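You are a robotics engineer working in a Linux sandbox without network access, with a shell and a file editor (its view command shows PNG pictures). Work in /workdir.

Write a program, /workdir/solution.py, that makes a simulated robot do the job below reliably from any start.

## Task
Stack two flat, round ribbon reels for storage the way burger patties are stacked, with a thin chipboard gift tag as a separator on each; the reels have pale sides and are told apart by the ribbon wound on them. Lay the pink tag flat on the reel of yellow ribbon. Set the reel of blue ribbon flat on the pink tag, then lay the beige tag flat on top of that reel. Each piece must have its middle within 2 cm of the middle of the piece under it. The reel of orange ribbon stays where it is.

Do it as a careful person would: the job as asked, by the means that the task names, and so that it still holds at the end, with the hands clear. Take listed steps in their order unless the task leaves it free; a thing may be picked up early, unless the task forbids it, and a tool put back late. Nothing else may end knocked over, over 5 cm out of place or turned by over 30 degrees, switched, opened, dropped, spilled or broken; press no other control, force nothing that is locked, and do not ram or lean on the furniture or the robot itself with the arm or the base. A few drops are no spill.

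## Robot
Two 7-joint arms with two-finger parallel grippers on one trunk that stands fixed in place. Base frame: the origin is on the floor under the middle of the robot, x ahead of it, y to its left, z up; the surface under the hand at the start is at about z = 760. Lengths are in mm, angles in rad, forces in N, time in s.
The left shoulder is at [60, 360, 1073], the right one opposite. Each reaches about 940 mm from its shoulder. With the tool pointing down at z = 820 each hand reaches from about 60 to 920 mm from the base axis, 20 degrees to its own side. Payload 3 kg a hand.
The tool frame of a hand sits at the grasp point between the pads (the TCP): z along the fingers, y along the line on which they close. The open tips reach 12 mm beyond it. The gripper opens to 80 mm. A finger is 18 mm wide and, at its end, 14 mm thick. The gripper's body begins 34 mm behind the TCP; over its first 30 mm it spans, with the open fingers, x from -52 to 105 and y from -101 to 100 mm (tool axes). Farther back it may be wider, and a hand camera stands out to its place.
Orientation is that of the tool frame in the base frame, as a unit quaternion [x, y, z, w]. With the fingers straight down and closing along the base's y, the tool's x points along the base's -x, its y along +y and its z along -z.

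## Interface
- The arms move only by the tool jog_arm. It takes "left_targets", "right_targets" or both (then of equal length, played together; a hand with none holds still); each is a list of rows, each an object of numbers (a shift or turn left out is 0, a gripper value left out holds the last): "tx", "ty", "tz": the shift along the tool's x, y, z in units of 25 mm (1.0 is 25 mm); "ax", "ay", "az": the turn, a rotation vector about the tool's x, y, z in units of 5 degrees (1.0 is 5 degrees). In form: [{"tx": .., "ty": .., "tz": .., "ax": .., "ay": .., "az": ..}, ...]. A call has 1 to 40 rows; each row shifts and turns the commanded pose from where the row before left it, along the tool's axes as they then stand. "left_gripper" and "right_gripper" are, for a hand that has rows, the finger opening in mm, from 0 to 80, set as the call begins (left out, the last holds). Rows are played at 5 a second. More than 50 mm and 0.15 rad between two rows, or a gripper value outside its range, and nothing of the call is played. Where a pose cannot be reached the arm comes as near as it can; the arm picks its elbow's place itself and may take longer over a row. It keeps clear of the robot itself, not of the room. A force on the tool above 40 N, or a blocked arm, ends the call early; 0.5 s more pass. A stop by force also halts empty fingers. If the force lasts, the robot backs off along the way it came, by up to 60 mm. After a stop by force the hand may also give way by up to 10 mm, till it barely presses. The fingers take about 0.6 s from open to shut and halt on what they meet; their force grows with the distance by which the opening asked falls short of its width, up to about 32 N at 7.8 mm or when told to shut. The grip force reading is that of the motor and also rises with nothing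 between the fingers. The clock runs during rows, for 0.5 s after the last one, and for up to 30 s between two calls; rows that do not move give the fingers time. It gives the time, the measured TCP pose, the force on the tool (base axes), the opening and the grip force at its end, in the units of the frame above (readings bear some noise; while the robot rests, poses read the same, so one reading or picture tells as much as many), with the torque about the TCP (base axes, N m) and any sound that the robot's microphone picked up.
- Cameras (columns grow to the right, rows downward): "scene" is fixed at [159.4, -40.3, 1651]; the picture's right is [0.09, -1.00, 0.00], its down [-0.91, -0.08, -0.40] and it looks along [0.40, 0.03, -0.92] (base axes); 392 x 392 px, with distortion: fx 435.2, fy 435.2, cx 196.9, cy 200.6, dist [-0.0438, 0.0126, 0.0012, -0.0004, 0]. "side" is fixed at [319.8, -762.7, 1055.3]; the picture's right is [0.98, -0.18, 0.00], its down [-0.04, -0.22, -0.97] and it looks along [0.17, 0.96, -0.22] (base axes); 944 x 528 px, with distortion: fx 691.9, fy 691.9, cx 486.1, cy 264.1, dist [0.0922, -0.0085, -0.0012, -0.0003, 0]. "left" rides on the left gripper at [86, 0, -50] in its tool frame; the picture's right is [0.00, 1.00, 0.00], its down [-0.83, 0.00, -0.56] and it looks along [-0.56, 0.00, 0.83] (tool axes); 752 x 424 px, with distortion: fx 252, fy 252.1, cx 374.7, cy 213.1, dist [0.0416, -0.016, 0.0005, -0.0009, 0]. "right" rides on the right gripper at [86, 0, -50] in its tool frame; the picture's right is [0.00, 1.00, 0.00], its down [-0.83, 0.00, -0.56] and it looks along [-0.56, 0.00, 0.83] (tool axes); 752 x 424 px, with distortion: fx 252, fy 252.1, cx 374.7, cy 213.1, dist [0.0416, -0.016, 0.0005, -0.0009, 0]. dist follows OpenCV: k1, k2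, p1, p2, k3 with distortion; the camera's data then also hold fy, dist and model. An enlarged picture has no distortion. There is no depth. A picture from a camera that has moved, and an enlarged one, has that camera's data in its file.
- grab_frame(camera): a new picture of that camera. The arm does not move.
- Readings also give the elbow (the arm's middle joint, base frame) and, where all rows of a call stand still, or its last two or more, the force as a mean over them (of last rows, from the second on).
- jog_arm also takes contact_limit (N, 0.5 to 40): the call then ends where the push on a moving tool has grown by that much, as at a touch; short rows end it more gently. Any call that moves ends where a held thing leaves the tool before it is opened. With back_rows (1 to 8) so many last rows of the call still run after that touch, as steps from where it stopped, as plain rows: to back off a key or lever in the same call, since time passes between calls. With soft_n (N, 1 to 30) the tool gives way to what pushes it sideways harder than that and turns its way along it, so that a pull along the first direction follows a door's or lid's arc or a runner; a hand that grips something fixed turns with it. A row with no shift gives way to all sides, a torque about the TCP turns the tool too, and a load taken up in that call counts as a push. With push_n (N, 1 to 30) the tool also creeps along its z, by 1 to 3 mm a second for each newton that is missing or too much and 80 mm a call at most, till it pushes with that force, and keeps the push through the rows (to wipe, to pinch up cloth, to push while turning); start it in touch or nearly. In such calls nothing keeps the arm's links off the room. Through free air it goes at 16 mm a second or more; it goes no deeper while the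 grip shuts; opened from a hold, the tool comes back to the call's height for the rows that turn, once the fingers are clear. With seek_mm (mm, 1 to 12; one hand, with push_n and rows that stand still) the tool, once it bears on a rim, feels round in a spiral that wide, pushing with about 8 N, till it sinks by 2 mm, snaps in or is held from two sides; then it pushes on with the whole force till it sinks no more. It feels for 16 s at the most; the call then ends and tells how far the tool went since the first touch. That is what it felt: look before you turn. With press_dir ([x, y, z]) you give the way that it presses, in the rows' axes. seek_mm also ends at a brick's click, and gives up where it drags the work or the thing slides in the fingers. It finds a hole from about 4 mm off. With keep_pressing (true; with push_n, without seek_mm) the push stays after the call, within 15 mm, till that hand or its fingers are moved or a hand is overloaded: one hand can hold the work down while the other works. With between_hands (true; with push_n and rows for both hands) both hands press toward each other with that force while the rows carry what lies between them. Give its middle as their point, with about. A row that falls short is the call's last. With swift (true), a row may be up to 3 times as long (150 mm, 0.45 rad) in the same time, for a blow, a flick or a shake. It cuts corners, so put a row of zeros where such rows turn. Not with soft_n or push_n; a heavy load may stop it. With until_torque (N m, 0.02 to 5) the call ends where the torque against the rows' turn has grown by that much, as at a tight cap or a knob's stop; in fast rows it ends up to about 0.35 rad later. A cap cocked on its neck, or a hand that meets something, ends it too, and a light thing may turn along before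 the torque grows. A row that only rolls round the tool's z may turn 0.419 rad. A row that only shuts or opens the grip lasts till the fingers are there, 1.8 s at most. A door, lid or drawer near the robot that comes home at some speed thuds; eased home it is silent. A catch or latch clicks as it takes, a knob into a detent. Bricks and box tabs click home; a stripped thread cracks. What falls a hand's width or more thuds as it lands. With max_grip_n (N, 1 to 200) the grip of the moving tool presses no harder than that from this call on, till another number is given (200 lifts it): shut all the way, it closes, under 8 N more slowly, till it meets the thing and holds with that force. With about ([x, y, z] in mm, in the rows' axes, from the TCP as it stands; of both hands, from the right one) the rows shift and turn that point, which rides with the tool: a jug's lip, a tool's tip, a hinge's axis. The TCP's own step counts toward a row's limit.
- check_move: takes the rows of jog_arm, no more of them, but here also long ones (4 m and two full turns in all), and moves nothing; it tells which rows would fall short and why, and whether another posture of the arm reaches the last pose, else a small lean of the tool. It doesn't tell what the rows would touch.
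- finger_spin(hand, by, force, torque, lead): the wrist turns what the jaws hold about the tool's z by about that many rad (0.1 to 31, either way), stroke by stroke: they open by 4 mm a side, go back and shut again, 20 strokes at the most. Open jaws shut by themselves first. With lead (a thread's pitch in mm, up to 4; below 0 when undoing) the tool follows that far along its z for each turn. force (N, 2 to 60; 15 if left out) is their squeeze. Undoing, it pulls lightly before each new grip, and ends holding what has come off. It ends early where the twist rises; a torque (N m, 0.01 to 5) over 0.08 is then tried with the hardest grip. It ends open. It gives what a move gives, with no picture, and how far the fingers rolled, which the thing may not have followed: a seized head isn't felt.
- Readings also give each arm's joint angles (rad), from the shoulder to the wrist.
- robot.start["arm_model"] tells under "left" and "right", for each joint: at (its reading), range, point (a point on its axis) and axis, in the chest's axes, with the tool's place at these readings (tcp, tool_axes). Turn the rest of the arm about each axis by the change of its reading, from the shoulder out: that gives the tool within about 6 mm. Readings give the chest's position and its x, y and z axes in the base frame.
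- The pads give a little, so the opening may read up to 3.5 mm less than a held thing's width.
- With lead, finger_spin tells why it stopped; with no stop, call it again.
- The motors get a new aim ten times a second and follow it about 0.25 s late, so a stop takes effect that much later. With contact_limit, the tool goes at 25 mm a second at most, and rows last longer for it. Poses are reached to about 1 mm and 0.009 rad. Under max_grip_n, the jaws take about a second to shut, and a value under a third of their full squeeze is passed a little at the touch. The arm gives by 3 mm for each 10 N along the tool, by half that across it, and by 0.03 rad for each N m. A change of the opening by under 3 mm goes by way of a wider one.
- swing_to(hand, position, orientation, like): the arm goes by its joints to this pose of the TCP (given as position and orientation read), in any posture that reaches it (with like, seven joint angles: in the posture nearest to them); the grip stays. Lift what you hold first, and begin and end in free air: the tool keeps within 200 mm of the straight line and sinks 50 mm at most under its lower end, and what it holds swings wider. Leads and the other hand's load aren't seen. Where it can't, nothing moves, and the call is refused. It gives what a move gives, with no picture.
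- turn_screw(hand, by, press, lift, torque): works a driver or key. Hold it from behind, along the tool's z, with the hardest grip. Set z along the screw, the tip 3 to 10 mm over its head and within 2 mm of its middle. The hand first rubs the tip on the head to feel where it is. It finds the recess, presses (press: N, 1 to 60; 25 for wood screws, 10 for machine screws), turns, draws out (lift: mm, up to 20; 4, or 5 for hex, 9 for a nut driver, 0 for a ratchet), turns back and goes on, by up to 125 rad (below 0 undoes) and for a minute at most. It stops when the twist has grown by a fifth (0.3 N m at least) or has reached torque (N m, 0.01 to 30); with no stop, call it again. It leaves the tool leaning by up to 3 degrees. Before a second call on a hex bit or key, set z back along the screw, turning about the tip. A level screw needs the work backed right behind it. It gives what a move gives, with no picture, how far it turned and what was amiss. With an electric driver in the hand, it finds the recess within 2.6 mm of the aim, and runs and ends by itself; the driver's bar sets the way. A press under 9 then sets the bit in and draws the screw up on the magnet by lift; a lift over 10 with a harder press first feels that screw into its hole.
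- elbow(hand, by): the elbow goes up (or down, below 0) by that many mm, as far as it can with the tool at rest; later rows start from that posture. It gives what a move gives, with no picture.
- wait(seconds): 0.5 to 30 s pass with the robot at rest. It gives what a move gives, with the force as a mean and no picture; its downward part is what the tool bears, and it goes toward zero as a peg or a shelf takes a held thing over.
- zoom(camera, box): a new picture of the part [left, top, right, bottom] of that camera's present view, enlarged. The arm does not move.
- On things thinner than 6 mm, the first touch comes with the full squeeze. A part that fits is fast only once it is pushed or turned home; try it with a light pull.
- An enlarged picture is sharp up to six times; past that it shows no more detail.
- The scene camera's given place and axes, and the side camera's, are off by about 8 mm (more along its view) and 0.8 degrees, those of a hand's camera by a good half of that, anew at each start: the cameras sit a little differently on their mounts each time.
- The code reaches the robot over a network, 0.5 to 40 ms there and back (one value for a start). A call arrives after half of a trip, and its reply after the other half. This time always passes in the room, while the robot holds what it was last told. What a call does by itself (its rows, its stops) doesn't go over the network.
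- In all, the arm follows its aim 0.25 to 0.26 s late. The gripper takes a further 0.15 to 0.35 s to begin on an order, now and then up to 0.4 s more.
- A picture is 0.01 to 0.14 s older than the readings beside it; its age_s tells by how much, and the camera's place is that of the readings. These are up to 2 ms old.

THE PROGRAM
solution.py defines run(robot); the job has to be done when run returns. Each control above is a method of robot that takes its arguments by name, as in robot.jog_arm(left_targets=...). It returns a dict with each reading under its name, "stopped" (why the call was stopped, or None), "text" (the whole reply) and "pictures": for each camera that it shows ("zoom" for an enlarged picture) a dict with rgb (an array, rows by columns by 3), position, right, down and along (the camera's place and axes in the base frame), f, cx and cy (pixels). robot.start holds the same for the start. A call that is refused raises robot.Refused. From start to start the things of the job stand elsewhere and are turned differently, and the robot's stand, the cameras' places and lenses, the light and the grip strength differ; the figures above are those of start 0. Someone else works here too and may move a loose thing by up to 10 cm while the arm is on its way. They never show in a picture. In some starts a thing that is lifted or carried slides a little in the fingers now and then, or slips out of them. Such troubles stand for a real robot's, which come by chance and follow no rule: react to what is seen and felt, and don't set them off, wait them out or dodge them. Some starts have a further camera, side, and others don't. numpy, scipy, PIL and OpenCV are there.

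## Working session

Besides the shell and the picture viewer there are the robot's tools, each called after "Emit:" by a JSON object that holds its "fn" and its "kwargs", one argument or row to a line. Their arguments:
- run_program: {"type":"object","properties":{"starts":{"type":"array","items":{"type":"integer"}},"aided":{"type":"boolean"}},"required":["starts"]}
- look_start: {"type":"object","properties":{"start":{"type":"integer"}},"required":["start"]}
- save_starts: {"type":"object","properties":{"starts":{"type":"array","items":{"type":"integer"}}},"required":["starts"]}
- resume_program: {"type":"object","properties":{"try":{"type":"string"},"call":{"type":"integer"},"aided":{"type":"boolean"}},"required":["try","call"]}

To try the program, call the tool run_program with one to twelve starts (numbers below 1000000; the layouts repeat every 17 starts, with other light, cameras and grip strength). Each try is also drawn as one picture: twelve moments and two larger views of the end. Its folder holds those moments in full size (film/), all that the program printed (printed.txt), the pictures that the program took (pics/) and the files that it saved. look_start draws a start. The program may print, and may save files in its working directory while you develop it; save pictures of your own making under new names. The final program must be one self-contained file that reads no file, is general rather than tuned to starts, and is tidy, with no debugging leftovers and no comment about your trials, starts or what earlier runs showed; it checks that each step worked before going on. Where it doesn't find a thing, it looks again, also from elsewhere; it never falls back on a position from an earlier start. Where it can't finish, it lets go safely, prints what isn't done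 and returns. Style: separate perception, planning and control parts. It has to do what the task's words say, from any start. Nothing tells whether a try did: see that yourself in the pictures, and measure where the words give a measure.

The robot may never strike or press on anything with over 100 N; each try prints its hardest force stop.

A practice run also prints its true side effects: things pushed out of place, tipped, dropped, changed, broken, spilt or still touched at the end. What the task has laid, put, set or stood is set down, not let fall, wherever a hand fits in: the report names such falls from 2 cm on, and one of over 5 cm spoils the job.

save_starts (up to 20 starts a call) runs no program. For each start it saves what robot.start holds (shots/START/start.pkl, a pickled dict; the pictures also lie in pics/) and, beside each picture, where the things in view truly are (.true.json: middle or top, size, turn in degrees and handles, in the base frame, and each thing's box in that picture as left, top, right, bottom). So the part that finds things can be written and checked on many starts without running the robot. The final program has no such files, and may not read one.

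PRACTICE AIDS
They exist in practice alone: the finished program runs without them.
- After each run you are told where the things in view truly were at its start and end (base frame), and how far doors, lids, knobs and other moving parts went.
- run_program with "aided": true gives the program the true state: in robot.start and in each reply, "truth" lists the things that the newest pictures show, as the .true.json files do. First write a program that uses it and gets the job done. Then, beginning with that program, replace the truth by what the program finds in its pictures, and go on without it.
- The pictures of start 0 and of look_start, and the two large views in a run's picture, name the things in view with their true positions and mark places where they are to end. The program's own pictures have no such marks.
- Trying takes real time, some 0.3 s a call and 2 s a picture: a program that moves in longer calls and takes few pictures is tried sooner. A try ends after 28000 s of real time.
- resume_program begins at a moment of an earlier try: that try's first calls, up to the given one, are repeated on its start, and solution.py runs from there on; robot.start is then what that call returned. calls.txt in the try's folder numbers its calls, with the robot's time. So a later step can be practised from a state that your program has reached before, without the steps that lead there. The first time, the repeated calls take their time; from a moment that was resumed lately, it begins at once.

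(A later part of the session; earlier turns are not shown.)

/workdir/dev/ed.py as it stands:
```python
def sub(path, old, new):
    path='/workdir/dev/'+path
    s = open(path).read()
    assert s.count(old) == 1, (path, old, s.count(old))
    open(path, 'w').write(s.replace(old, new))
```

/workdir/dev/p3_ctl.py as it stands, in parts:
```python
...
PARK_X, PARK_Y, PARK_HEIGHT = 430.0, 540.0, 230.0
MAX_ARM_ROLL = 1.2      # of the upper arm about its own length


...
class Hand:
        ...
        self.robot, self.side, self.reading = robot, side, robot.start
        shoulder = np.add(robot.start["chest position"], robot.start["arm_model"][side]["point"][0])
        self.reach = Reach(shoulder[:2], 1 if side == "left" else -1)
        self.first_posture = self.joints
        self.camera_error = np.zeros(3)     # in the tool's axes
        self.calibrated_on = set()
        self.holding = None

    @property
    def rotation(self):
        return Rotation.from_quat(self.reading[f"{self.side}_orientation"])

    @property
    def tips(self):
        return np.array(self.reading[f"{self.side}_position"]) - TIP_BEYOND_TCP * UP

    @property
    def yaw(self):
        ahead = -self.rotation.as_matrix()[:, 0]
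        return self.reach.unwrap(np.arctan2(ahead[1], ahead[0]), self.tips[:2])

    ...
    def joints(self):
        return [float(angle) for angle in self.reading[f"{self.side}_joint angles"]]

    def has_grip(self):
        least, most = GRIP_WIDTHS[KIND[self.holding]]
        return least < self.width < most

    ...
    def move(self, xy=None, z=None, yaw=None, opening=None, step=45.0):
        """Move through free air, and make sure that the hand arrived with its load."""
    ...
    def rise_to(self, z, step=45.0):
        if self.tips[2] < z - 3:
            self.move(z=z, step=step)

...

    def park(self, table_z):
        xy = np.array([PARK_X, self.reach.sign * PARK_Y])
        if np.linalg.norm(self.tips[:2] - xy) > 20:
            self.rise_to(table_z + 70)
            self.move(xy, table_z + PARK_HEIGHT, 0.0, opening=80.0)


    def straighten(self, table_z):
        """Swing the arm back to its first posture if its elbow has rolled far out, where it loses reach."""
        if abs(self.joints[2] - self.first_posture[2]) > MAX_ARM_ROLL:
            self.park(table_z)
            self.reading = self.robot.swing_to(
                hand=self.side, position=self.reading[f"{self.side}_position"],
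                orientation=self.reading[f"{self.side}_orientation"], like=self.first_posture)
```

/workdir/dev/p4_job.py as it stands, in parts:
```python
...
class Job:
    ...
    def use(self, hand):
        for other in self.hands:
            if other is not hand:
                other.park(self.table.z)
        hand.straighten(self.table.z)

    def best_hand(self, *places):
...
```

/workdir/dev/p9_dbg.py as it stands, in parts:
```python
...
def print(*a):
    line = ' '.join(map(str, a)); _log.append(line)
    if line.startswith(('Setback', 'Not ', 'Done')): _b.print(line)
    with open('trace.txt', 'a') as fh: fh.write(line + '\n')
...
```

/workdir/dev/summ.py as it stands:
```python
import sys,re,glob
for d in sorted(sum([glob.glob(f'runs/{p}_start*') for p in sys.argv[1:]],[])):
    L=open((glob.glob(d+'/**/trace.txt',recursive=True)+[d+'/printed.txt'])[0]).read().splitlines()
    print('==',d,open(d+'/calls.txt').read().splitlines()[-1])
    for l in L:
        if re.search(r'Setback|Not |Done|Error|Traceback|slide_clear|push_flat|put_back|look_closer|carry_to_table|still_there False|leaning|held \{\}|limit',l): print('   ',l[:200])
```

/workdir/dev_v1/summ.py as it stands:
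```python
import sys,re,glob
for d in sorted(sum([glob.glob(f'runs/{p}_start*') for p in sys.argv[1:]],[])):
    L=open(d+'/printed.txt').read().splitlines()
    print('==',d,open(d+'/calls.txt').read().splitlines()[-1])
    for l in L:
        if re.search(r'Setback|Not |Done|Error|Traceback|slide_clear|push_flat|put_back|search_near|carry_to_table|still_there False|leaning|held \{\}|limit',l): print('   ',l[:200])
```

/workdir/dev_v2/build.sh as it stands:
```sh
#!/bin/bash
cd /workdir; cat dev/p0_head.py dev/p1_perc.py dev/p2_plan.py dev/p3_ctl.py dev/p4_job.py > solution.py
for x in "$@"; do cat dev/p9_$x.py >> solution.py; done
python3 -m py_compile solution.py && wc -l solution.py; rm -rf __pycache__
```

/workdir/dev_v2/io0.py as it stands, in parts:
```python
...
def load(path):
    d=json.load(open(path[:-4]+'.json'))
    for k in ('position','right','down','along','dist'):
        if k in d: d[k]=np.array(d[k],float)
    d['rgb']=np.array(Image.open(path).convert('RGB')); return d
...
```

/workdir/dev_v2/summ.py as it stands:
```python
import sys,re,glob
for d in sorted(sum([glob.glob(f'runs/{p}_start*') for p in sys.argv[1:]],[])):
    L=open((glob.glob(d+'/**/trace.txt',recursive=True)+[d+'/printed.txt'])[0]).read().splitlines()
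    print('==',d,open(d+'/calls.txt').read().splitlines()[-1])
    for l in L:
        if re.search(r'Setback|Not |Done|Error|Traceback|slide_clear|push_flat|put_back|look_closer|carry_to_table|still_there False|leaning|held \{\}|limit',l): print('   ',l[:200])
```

Emit:
{"fn": "run_program", "kwargs": {
  "starts": [100,102,107,109],
  "aided": true
}}

```text
start 100: the program ran to its end; ended at 317 s after 139 calls; force stops 0; side effects: none; picture: runs/014_start100/film.png
truly, at the start (base frame, mm): chipboard gift tag middle [548.0, 126.0, 761.0], turned -90.0 degrees; ribbon reel middle [485.0, -179.0, 769.0], turned 14.0 degrees; ribbon reel middle [590.0, -307.0, 769.0], turned -135.0 degrees; chipboard gift tag middle [459.0, 308.0, 761.0], turned -90.0 degrees; pencil tin lid middle [825.0, 365.0, 763.0], turned -86.0 degrees; lemon pencil middle [838.0, 114.0, 769.0], turned -119.0 degrees; yellow pencil middle [845.0, 109.0, 769.0], turned -119.0 degrees; orange pencil middle [852.0, 105.0, 769.0], turned -119.0 degrees; scarlet pencil middle [859.0, 101.0, 769.0], turned -119.0 degrees; cherry pencil middle [867.0, 97.0, 769.0], turned -119.0 degrees; ribbon reel middle [615.0, -420.0, 769.0], turned -90.0 degrees; magenta pencil middle [874.0, 93.0, 769.0], turned -119.0 degrees; crimson pencil middle [881.0, 90.0, 769.0], turned -119.0 degrees; violet pencil middle [888.0, 84.0, 769.0], turned -119.0 degrees; indigo pencil middle [895.0, 81.0, 769.0], turned -119.0 degrees; cobalt pencil middle [904.0, 79.0, 769.0], turned -119.0 degrees
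truly, at the end (base frame, mm): chipboard gift tag middle [486.0, -179.0, 780.0], turned -10.0 degrees; ribbon reel middle [485.0, -179.0, 769.0], turned 14.0 degrees; ribbon reel middle [486.0, -179.0, 791.0], turned -155.0 degrees; chipboard gift tag middle [488.0, -180.0, 803.0], turned 9.0 degrees; ribbon reel middle [615.0, -420.0, 769.0], turned -90.0 degrees; mixing saucer middle [775.0, -540.0, 768.0], turned -90.0 degrees; brush cap middle [750.0, -407.0, 768.0], turned 10.0 degrees; sponge middle [760.0, -670.0, 776.0]
Setback: the beige tag slipped out of the fingers.
Setback: the left hand did not get where it was sent (None).
Setback: the beige tag slipped out of the fingers.
Done: yellow reel, pink tag, blue reel and beige tag are stacked.

start 102: the program ran to its end; ended at 277 s after 128 calls; force stops 0; side effects: none; picture: runs/014_start102/film.png
truly, at the start (base frame, mm): chipboard gift tag middle [642.0, 239.0, 761.0], turned -90.0 degrees; ribbon reel middle [542.0, -15.0, 769.0], turned 50.0 degrees; ribbon reel middle [497.0, -217.0, 769.0], turned 46.0 degrees; chipboard gift tag middle [521.0, 111.0, 761.0], turned -90.0 degrees; water brush middle [812.0, -178.0, 769.0], turned -89.0 degrees; ribbon reel middle [615.0, -420.0, 769.0], turned -90.0 degrees; brush cap middle [750.0, -407.0, 768.0], turned 10.0 degrees; craft mat middle [938.0, -113.0, 761.0], turned -90.0 degrees; pencil tin lid middle [825.0, 365.0, 763.0], turned -86.0 degrees; scrap paper middle [891.0, -342.0, 763.0]; birthday card middle [950.0, -165.0, 763.0]; lemon pencil middle [838.0, 114.0, 769.0], turned -119.0 degrees; yellow pencil middle [845.0, 109.0, 769.0], turned -119.0 degrees; orange pencil middle [852.0, 105.0, 769.0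], turned -119.0 degrees; scarlet pencil middle [859.0, 101.0, 769.0], turned -119.0 degrees; cherry pencil middle [867.0, 97.0, 769.0], turned -119.0 degrees
truly, at the end (base frame, mm): chipboard gift tag middle [545.0, -16.0, 780.0], turned -18.0 degrees; ribbon reel middle [542.0, -15.0, 769.0], turned 50.0 degrees; ribbon reel middle [544.0, -16.0, 791.0], turned 0.0 degrees; chipboard gift tag middle [545.0, -15.0, 803.0], turned 180.0 degrees; ribbon reel middle [615.0, -420.0, 769.0], turned -90.0 degrees; brush cap middle [750.0, -407.0, 768.0], turned 10.0 degrees; mixing saucer middle [775.0, -540.0, 768.0], turned -90.0 degrees; sponge middle [760.0, -670.0, 776.0]
Setback: the pink tag slipped out of the fingers.
Setback: the beige tag slipped out of the fingers.
Done: yellow reel, pink tag, blue reel and beige tag are stacked.

start 107: the program ran to its end; ended at 178 s after 86 calls; force stops 0; side effects: none; picture: runs/014_start107/film.png
truly, at the start (base frame, mm): chipboard gift tag middle [539.0, 157.0, 761.0], turned -90.0 degrees; ribbon reel middle [559.0, -109.0, 769.0], turned -6.0 degrees; ribbon reel middle [680.0, -257.0, 769.0], turned -159.0 degrees; chipboard gift tag middle [670.0, 57.0, 761.0], turned -90.0 degrees; ribbon reel middle [665.0, -370.0, 769.0], turned -90.0 degrees; brush cap middle [800.0, -357.0, 768.0], turned 10.0 degrees; water brush middle [862.0, -128.0, 769.0], turned -89.0 degrees; mixing saucer middle [825.0, -490.0, 768.0], turned -90.0 degrees; scrap paper middle [941.0, -292.0, 763.0]; lemon pencil middle [888.0, 164.0, 769.0], turned -119.0 degrees; yellow pencil middle [895.0, 159.0, 769.0], turned -119.0 degrees; orange pencil middle [902.0, 155.0, 769.0], turned -119.0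 degrees
truly, at the end (base frame, mm): chipboard gift tag middle [557.0, -110.0, 780.0], turned 162.0 degrees; ribbon reel middle [559.0, -109.0, 769.0], turned -6.0 degrees; ribbon reel middle [557.0, -110.0, 791.0], turned -158.0 degrees; chipboard gift tag middle [557.0, -110.0, 803.0], turned -20.0 degrees; ribbon reel middle [665.0, -370.0, 769.0], turned -90.0 degrees
Done: yellow reel, pink tag, blue reel and beige tag are stacked.

start 109: the program ran to its end; ended at 171 s after 80 calls; force stops 0; side effects: none; picture: runs/014_start109/film.png
truly, at the start (base frame, mm): chipboard gift tag middle [612.0, 82.0, 761.0], turned -90.0 degrees; ribbon reel middle [641.0, -43.0, 769.0], turned 110.0 degrees; ribbon reel middle [530.0, -310.0, 769.0], turned 36.0 degrees; chipboard gift tag middle [672.0, 191.0, 761.0], turned -90.0 degrees; ribbon reel middle [665.0, -370.0, 769.0], turned -90.0 degrees; brush cap middle [800.0, -357.0, 768.0], turned 10.0 degrees; water brush middle [862.0, -128.0, 769.0], turned -89.0 degrees; mixing saucer middle [825.0, -490.0, 768.0], turned -90.0 degrees; lemon pencil middle [888.0, 164.0, 769.0], turned -119.0 degrees; pencil tin lid middle [875.0, 415.0, 763.0], turned -86.0 degrees; yellow pencil middle [895.0, 159.0, 769.0], turned -119.0 degrees; orange pencil middle [902.0, 155.0, 769.0], turned -119.0 degrees; scrap paper middle [941.0, -292.0, 763.0]; scarlet pencil middle [909.0, 151.0, 769.0], turned -119.0 degrees; cherry pencil middle [917.0, 147.0, 769.0], turned -119.0 degrees
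truly, at the end (base frame, mm): chipboard gift tag middle [640.0, -44.0, 780.0], turned -166.0 degrees; ribbon reel middle [641.0, -43.0, 769.0], turned 110.0 degrees; ribbon reel middle [640.0, -44.0, 791.0], turned -7.0 degrees; chipboard gift tag middle [639.0, -44.0, 803.0], turned 0.0 degrees; ribbon reel middle [665.0, -370.0, 769.0], turned -90.0 degrees; sponge middle [810.0, -620.0, 776.0]
Done: yellow reel, pink tag, blue reel and beige tag are stacked.
```

```bash
cd /workdir; grep " l " runs/014_start100/joints.txt | sed -E 's/ +/ /g' | cut -c1-150; for s in 102 107 109; do python3 - <<EOF
import re,numpy as np
J=[eval(re.search(r'\] -?\d+ (\[.*?\])',l)[1]) for l in open('/workdir/runs/014_start$s/joints.txt')]
print($s,np.min(J,0),np.max(J,0))
EOF
done; python3 dev/summ.py 014; grep -h "camera_error" runs/014*/trace.txt
```

```text
3.7 l [470.6 250. 990.4] 0 [0.157, -0.276, 0.105, 2.564, 0.038, 0.853, 0.232] [51.2, 350.4, 1398.3]
19.2 l [555.6 131.8 821.7] -91 [0.22, 0.4, 0.201, 2.232, -0.15, 0.524, -1.045] [249.2, 302.2, 1334.7]
23.9 l [553.6 118.3 822.4] -28 [0.443, 0.396, 0.01, 2.222, -0.014, 0.522, -0.019] [239.4, 275.6, 1334.3]
28.9 l [558. 129. 822.6] 35 [0.625, 0.401, -0.182, 2.224, 0.143, 0.525, 0.951] [227.5, 256.6, 1332.1]
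36.4 l [548.6 125.6 824.6] -91 [0.246, 0.382, 0.192, 2.246, -0.154, 0.525, -1.023] [246.8, 296.9, 1335.6]
38.8 l [546.6 127. 786.2] -91 [0.253, 0.473, 0.175, 2.238, -0.178, 0.449, -1.011] [267.3, 293.7, 1316.6]
44.0 l [546.8 126.8 760.1] -91 [0.267, 0.539, 0.155, 2.22, -0.199, 0.4, -0.995] [280.1, 286.5, 1300.3]
45.9 l [546.8 126.8 760.2] -90 [0.269, 0.539, 0.155, 2.22, -0.197, 0.401, -0.988] [280.1, 286.5, 1300.3]
46.6 l [546.8 126.8 760.2] -90 [0.269, 0.539, 0.155, 2.22, -0.197, 0.401, -0.988] [280.1, 286.5, 1300.3]
48.2 l [546.9 127.2 786.6] -90 [0.25, 0.469, 0.178, 2.243, -0.18, 0.436, -1.002] [262.5, 294.2, 1319.5]
52.4 l [ 529.1 -101.9 786.2] -11 [0.827, 0.716, -0.054, 1.765, 0.058, 0.663, 0.557] [247.4, 167.5, 1257.3]
56.8 l [ 484.5 -179.1 785.7] -10 [0.941, 0.787, -0.042, 1.63, 0.045, 0.726, 0.7] [227.9, 135.4, 1238.8]
58.8 l [ 484.8 -179.1 780. ] -10 [0.939, 0.799, -0.04, 1.625, 0.045, 0.717, 0.7] [231.7, 132.3, 1233.1]
59.5 l [ 484.9 -179.3 780.8] -10 [0.939, 0.798, -0.04, 1.627, 0.045, 0.719, 0.7] [227.4, 134.4, 1234.7]
60.4 l [ 484.8 -179.2 780.8] -10 [0.939, 0.798, -0.04, 1.627, 0.045, 0.719, 0.7] [227.4, 134.4, 1234.7]
62.1 l [ 485.3 -179.3 805.1] -10 [0.939, 0.752, -0.042, 1.637, 0.042, 0.754, 0.702] [226.5, 136.4, 1248.6]
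63.3 l [ 485. -179.3 822.2] -10 [0.939, 0.719, -0.042, 1.642, 0.04, 0.78, 0.703] [222.6, 146.3, 1258.1]
64.4 l [ 483.5 -177.5 844.9] -10 [0.941, 0.672, -0.042, 1.66, 0.037, 0.812, 0.705] [216.8, 153.7, 1269.4]
67.3 l [ 407.4 -165.1 843.6] -10 [1.012, 0.532, -0.028, 1.911, 0.023, 0.7, 0.796] [183.6, 164.0, 1301.9]
73.1 l [431. 539.9 993.3] -0 [0.283, -0.426, -0.733, 2.587, -0.354, 0.911, -0.183] [2.4, 434.1, 1385.6]
132.7 l [465.3 315.2 824.9] -90 [0.827, 0.136, -0.667, 2.693, 0.239, 0.356, -1.632] [170.3, 316.5, 1377.7]
135.6 l [458.7 309. 785.9] -91 [0.752, 0.276, -0.508, 2.674, 0.553, 0.258, -1.859] [199.8, 286.5, 1355.4]
140.8 l [459.5 309. 759.7] -91 [0.637, 0.363, -0.367, 2.637, 0.684, 0.206, -1.962] [227.8, 272.5, 1342.5]
142.5 l [459.1 308.9 760.1] -91 [0.642, 0.361, -0.372, 2.637, 0.679, 0.209, -1.957] [225.9, 274.4, 1342.7]
143.2 l [459.1 308.9 760.2] -91 [0.642, 0.361, -0.372, 2.637, 0.679, 0.209, -1.957] [225.9, 274.4, 1342.7]
146.3 l [459.2 309. 809.2] -91 [0.841, 0.19, -0.63, 2.702, 0.37, 0.3, -1.717] [180.2, 299.6, 1372.4]
147.5 l [459.2 309. 809.2] -91 [0.841, 0.19, -0.63, 2.702, 0.37, 0.3, -1.717] [180.2, 299.6, 1372.4]
148.6 l [458.9 309.5 821.8] -91 [0.873, 0.138, -0.689, 2.712, 0.278, 0.335, -1.655] [171.3, 313.0, 1376.1]
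150.9 l [459.4 308.1 834.6] -52 [0.983, 0.093, -0.815, 2.714, 0.178, 0.37, -0.911] [157.0, 324.7, 1382.6]
161.3 l [469.9 250.7 989.6] 0 [0.892, -0.339, -0.628, 2.56, -0.258, 0.876, 0.457] [68.1, 423.0, 1393.4]
180.9 l [428.7 539.9 990. ] 0 [0.538, -0.56, -0.977, 2.578, -0.56, 0.981, -0.019] [-15.4, 485.8, 1366.1]
195.4 l [457.4 308. 827. ] -90 [1.934, -0.298, -1.943, 2.683, -0.698, 0.438, -0.944] [176.2, 447.6, 1364.5]
198.1 l [458.4 310.9 787.3] -90 [2.185, -0.417, -2.248, 2.628, -0.942, 0.398, -0.784] [214.2, 466.7, 1341.8]
203.3 l [458.6 311.2 759.9] -90 [2.307, -0.494, -2.398, 2.585, -1.084, 0.37, -0.677] [240.0, 474.0, 1321.3]
205.2 l [458.7 311.1 760. ] -90 [2.306, -0.494, -2.396, 2.585, -1.082, 0.37, -0.677] [240.0, 474.0, 1321.3]
205.9 l [458.7 311.2 760. ] -90 [2.306, -0.494, -2.396, 2.585, -1.082, 0.37, -0.677] [240.0, 474.0, 1321.3]
208.1 l [458.7 311.3 808. ] -90 [2.065, -0.358, -2.107, 2.656, -0.824, 0.421, -0.871] [193.0, 457.8, 1351.7]
213.1 l [507.2 -89.3 806.7] 9 [2.855, -1.541, -1.689, 1.775, -1.564, 1.452, 1.649] [386.7, 372.3, 1073.4]
215.8 l [506.5 -94.3 807.4] 10 [2.857, -1.723, -1.566, 1.766, -1.714, 1.606, 1.649] [383.3, 367.7, 1027.1]
217.0 l [506.1 -93.8 812.3] 10 [2.855, -1.66, -1.599, 1.775, -1.67, 1.564, 1.662] [387.2, 371.7, 1044.0]
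220.0 l [479.8 179.6 811.6] 10 [2.04, -1.4, -1.717, 2.41, -1.562, 1.337, 1.468] [274.1, 604.4, 1115.2]
220.9 l [478.9 177.7 811.6] 10 [2.04, -1.398, -1.717, 2.414, -1.564, 1.335, 1.468] [274.1, 604.4, 1115.2]
222.0 l [478.6 178.1 829.6] 10 [2.037, -1.375, -1.674, 2.417, -1.517, 1.36, 1.466] [273.0, 601.8, 1125.1]
225.6 l [430.8 539.2 990.8] 0 [1.035, -1.396, -1.229, 2.489, -1.194, 1.628, 0.426] [-26.8, 663.6, 1155.3]
231.9 l [479.4 177.8 834. ] -68 [0.271, 0.18, 0.131, 2.539, -0.063, 0.431, -0.738] [189.5, 311.5, 1371.3]
235.8 l [483.3 157.2 824.3] -68 [0.3, 0.23, 0.136, 2.503, -0.08, 0.408, -0.689] [201.3, 305.3, 1361.4]
238.2 l [483.9 156.5 835.4] -68 [0.288, 0.202, 0.15, 2.501, -0.052, 0.44, -0.714] [194.7, 307.1, 1366.4]
241.9 l [469.6 250.1 990.5] 0 [0.178, -0.278, 0.086, 2.56, 0.028, 0.862, 0.244] [51.6, 352.2, 1400.8]
260.6 l [430.7 540.1 990.9] -0 [-0.122, -0.337, -0.332, 2.604, -0.141, 0.855, -0.346] [24.2, 383.4, 1396.5]
102 [-0.096 -0.408 -0.716  1.679 -0.342  0.253 -2.546] [0.824 0.667 0.3   2.611 0.218 0.895 1.098]
107 [-0.431 -0.367 -0.476  1.208 -0.515  0.407 -2.529] [0.693 0.979 0.508 2.62  0.195 1.056 0.883]
109 [-0.468 -0.387 -0.646  1.159 -0.492  0.269 -2.365] [0.744 1.002 0.49  2.604 0.159 1.075 1.087]
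== runs/014_start100 139 317.1 s jog_arm
    Setback: the beige tag slipped out of the fingers.
    >> look_closer (beige)
    >> look_closer (blue)
    Setback: the left hand did not get where it was sent (None).
    >> put_back (left)
    Setback: the beige tag slipped out of the fingers.
    >> look_closer (beige)
    >> look_closer (blue)
    Done: yellow reel, pink tag, blue reel and beige tag are stacked.
== runs/014_start102 128 277.3 s jog_arm
    Setback: the pink tag slipped out of the fingers.
    >> look_closer (pink)
    Setback: the beige tag slipped out of the fingers.
    >> look_closer (beige)
    >> look_closer (blue)
    Done: yellow reel, pink tag, blue reel and beige tag are stacked.
== runs/014_start107 86 178.1 s jog_arm
       still_there False <pink [537.9 156.  760.7] y269 t0.3 q0.43>
    Done: yellow reel, pink tag, blue reel and beige tag are stacked.
== runs/014_start109 80 171.4 s jog_arm
    Done: yellow reel, pink tag, blue reel and beige tag are stacked.
     camera_error [ 7.9 -6.3 -1.3]
     camera_error [-3.6 -1.8 -1.9]
     camera_error [-4.  -1.8 -0.9]
     camera_error [  7.2  -2.9 -16.7]
     camera_error [ 1.9 -3.4 -2.2]
     camera_error [ 0.7 -0.  -3.4]
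     camera_error [0.9 2.2 5.1]
     camera_error [-7.1 -1.   6.1]
     camera_error [ 0.4 -0.5  1.2]
```

```bash
cd /workdir && grep -c "blue reel slipped" runs/*/printed.txt | grep -v ":0"; grep -c "tag slipped" runs/*/printed.txt | grep -v ":0" | tr '\n' ' '; echo; for d in runs/014_start100 runs/014_start102 runs/007_start13; do echo == $d; grep -B7 -A1 "Setback.*slipped" $d/trace.txt | sed -E 's/ +/ /g' | cut -c1-220; done; echo; grep -h "held" runs/01[4]*/trace.txt runs/007*/trace.txt | grep "{" | cut -c1-120
```

```text
runs/008_start3/printed.txt:2
runs/009_start33/printed.txt:3
runs/005_start1/printed.txt:3 runs/006_start13/printed.txt:1 runs/006_start2/printed.txt:3 runs/007_start13/printed.txt:2 runs/008_start14/printed.txt:1 runs/008_start3/printed.txt:6 runs/009_start33/printed.txt:1 runs/009_start7/printed.txt:1 runs/010_start100/printed.txt:4 runs/010_start103/printed.txt:2 runs/010_start104/printed.txt:2 runs/010_start105/printed.txt:2 runs/010_start106/printed.txt:1 runs/010_start109/printed.txt:1 runs/014_start100/printed.txt:2 runs/014_start102/printed.txt:2 
== runs/014_start100
 t135.6 l n3 [458.7 309. 785.9] y-91 w66.0 f0.0 
 still_there True <beige [458.5 309.4 763. ] y270 t0.5 q0.97>
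 t140.8 l n28 [459.5 309. 759.7] y-91 w66.0 f0.1 c touch 
 t142.5 l n1 [459.1 308.9 760.1] y-91 w55.2 f11.8 m 
 t143.2 l n1 [459.1 308.9 760.2] y-91 w55.2 f11.9 
 t146.3 l n8 [459.2 309. 809.2] y-91 w41.0 f0.1 stopped in row 8 (left hand): the held thing left the tool; the commanded pose is now the measured one TRUE [(461, 307, 761, -90, 0)]
 t147.5 l n1 [459.2 309. 809.2] y-91 w65.7 f0.1 m 
Setback: the beige tag slipped out of the fingers.
>> look_closer (beige)
--
 t215.8 l n6 [506.5 -94.3 807.4] y10 w55.2 f13.1 TRUE [(510, -94, 808, 10, 0)]
Setback: the left hand did not get where it was sent (None).
>> put_back (left)
 t217.0 l n3 [506.1 -93.8 812.3] y10 w55.2 f12.7 TRUE [(510, -93, 813, 10, 0)]
>> set_down (left,[465. 311.],760.20,0.00)
 t220.0 l n19 [479.8 179.6 811.6] y10 w46.4 f0.0 stopped in row 13 (left hand): the held thing left the tool; the commanded pose is now the measured one TRUE [(484, 156, 761, 9, 0)]
 t220.9 l n1 [478.9 177.7 811.6] y10 w66.4 f0.0 m 
Setback: the beige tag slipped out of the fingers.
>> look_closer (beige)
== runs/014_start102
 still_there True <pink [641.6 237.8 762.2] y270 t0.0 q1.00>
 t46.9 l n29 [640.6 236.7 759.7] y-90 w65.7 f0.1 c touch 
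 t48.4 l n1 [640.8 236.9 760. ] y-90 w55.5 f13.3 m TRUE [(641, 238, 761, -90, 0)]
 t49.1 l n1 [640.7 236.9 760. ] y-90 w55.5 f12.6 
 t50.7 l n5 [641. 236.6 786.7] y-90 w55.5 f12.5 TRUE [(641, 238, 787, -90, 0)]
 t54.4 l n16 [603.1 57.1 785.6] y-19 w30.9 f0.0 stopped in row 16 (left hand): the held thing left the tool; the commanded pose is now the measured one TRUE [(611, 104, 761, -38, 0)]
 t55.5 l n1 [603.1 57.3 785.9] y-19 w65.8 f0.1 m 
Setback: the pink tag slipped out of the fingers.
>> look_closer (pink)
--
 still_there True <beige [520.8 110.3 762.5] y270 t0.4 q1.00>
 t182.8 l n28 [521.2 110.6 760.1] y-90 w65.9 f0.1 c touch 
 t184.1 l n1 [521.3 110.8 760.4] y-90 w55.2 f12.5 m 
 t184.8 l n1 [521.3 110.8 760.3] y-90 w55.2 f12.9 
 t187.0 l n8 [521.3 110.6 809.1] y-90 w55.2 f12.9 TRUE [(521, 111, 809, -90, 0)]
 t189.8 l n20 [514. 87.4 808.2] y-141 w27.5 f0.1 stopped in row 12 (left hand): the held thing left the tool; the commanded pose is now the measured one TRUE [(519, 102, 761, -111, 0)]
 t191.2 l n1 [513.9 87.1 808.2] y-141 w65.8 f0.0 m 
Setback: the beige tag slipped out of the fingers.
>> look_closer (beige)
== runs/007_start13
 t192.0 r n3 [616.7 167.4 784.5] y90 w66.0 f0.0 
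 still_there True <beige [617.2 166.2 763.1] y270 t0.4 q0.94>
 t195.8 r n18 [618.1 167.6 760.1] y90 w66.0 f0.0 c touch 
 t197.1 r n1 [618. 166.9 760.2] y90 w55.1 f13.6 m TRUE [(618, 165, 761, -90, 0)]
 t197.8 r n1 [618.1 166.9 760.3] y90 w55.1 f13.3 
 t200.5 r n8 [617.5 168.1 809.2] y90 w20.5 f0.0 stopped in row 8 (right hand): the held thing left the tool; the commanded pose is now the measured one TRUE [(617, 167, 761, -90, 0)]
 t202.2 r n1 [617.5 168.2 809.2] y90 w66.1 f0.0 m 
Setback: the beige tag slipped out of the fingers.
 t203.3 r n3 [618.1 167.7 834. ] y90 w66.1 f0.0 
--
 still_there True <beige [618.2 166.9 762.7] y270 t0.7 q0.99>
 t249.0 r n18 [618. 166.3 759.9] y90 w65.9 f0.0 c touch 
 t250.3 r n1 [617.4 167.5 759.8] y90 w55.4 f13.2 m 
 t251.0 r n1 [617.5 167.5 759.9] y90 w55.4 f13.9 TRUE [(617, 166, 761, -90, 0)]
 t253.2 r n8 [618.3 166.4 809.6] y90 w55.4 f13.6 TRUE [(618, 166, 811, -90, 0)]
 t255.0 r n10 [605.7 -4.9 807. ] y64 w36.0 f0.0 stopped in row 7 (right hand): the held thing left the tool; the commanded pose is now the measured one TRUE [(608, 25, 761, -112, 0)]
 t256.1 r n1 [604.9 -2.3 807.1] y65 w65.8 f0.0 m 
Setback: the beige tag slipped out of the fingers.
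 t257.2 r n3 [605.8 -2.5 834. ] y65 w65.8 f0.1 

   held {<pink [ 528.3 -101.1  788.4] y349 t0.6 q0.94>}
   held {<blue [ 552.1 -239.9  821.6] y-0 t0.3 q0.90>}
   held {<beige [510.4 -88.4 809.5] y9 t0.3 q0.90>}
   held {<beige [507.1 -89.7 813.2] y9 t0.4 q0.91>}
   held {<pink [598.1  55.9 789. ] y343 t0.7 q0.94>}
   held {<blue [ 548.  -111.5  821. ] y-0 t0.7 q0.78>}
   held {<beige [509.5  68.3 812.2] y180 t0.0 q0.91>}
   held {<pink [545.3 -20.  789.4] y163 t0.4 q0.96>}
   held {<blue [ 614.4 -179.5  819.7] y-0 t0.4 q0.85>}
   held {<beige [616.  -41.9 812.4] y339 t0.8 q0.81>}
   held {<pink [583.9  27.1 789.8] y194 t1.3 q0.94>}
   held {<blue [ 630.4 -136.6  821.2] y0 t0.4 q0.81>}
   held {<beige [676.3  39.3 811.3] y-0 t0.2 q0.82>}
   held {<pink [670.9 -98.8 789.9] y306 t0.4 q0.98>}
   held {<blue [ 601.7 -280.9  820.9] y-0 t0.5 q0.85>}
   held {<beige [604.5 -96.2 812.9] y228 t0.7 q0.96>}
   held {<pink [557.7  78.7 788.8] y200 t0.7 q0.99>,<beige [537.4 161.6 789.3] y268 t2.1 q0.73>}
   held {<blue [660.  -73.5 820.9] y0 t0.1 q0.91>}
   held {<beige [583.1 102.1 812. ] y180 t1.0 q0.96>}
   held {<pink [695.2 -41.5 788.8] y250 t0.7 q0.87>,<beige [619.6 -52.4 785. ] y318 t9.4 q0.66>}
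   held {<blue [ 627.1 -139.7  821.4] y0 t1.2 q0.79>}
   held {<beige [658.2  37.8 812.6] y-1 t0.7 q0.86>}
   held {<pink [507.1  52.  789.7] y170 t0.9 q0.94>}
   held {<blue [ 579.6 -121.9  821.5] y0 t0.7 q0.83>}
   held {<beige [488.1  46.1 811.4] y180 t1.2 q0.95>}
```

```bash
cd /workdir && python3 - <<'EOF'
import sys; sys.path.insert(0,'/workdir/dev')
from ed import sub
s=open('dev/p3_ctl.py').read()
i=s.index("    def park(self, table_z):")
s=s[:i]+'''    def park(self, table_z):
        """Go aside, and swing back to the first posture if the elbow has rolled out, which costs reach."""
        xy = np.array([PARK_X, self.reach.sign * PARK_Y])
        if np.linalg.norm(self.tips[:2] - xy) > 20:
            self.rise_to(table_z + 70)
            self.move(xy, table_z + PARK_HEIGHT, 0.0, opening=80.0)
            if self.elbow_roll > 0.4:
                self.reading = self.robot.swing_to(
                    hand=self.side, position=self.reading[f"{self.side}_position"],
                    orientation=self.reading[f"{self.side}_orientation"], like=self.first_posture)
'''
open('dev/p3_ctl.py','w').write(s)
sub('p3_ctl.py','''MAX_ARM_ROLL = 1.2      # of the upper arm about its own length
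''','')
sub('p3_ctl.py','''    def has_grip(self):''','''    @property
    def elbow_roll(self):
        return abs(self.joints[2] - self.first_posture[2])

    def has_grip(self):''')
sub('p4_job.py','''        for other in self.hands:
            if other is not hand:
                other.park(self.table.z)
        hand.straighten(self.table.z)
''','''        """Get the other hand out of the way, and this one's arm into a good posture."""
        for each in sorted(self.hands, key=lambda each: each is hand):
            if each is not hand or each.elbow_roll > 1.2:
                each.park(self.table.z)
''')
EOF
dev/build.sh dbg; python3 -c "
import pickle; s=pickle.load(open('shots/100/start.pkl','rb')); print(type(s['left_position']), type(s['left_orientation']))"
```

```text
1332 solution.py
<class 'list'> <class 'list'>
```

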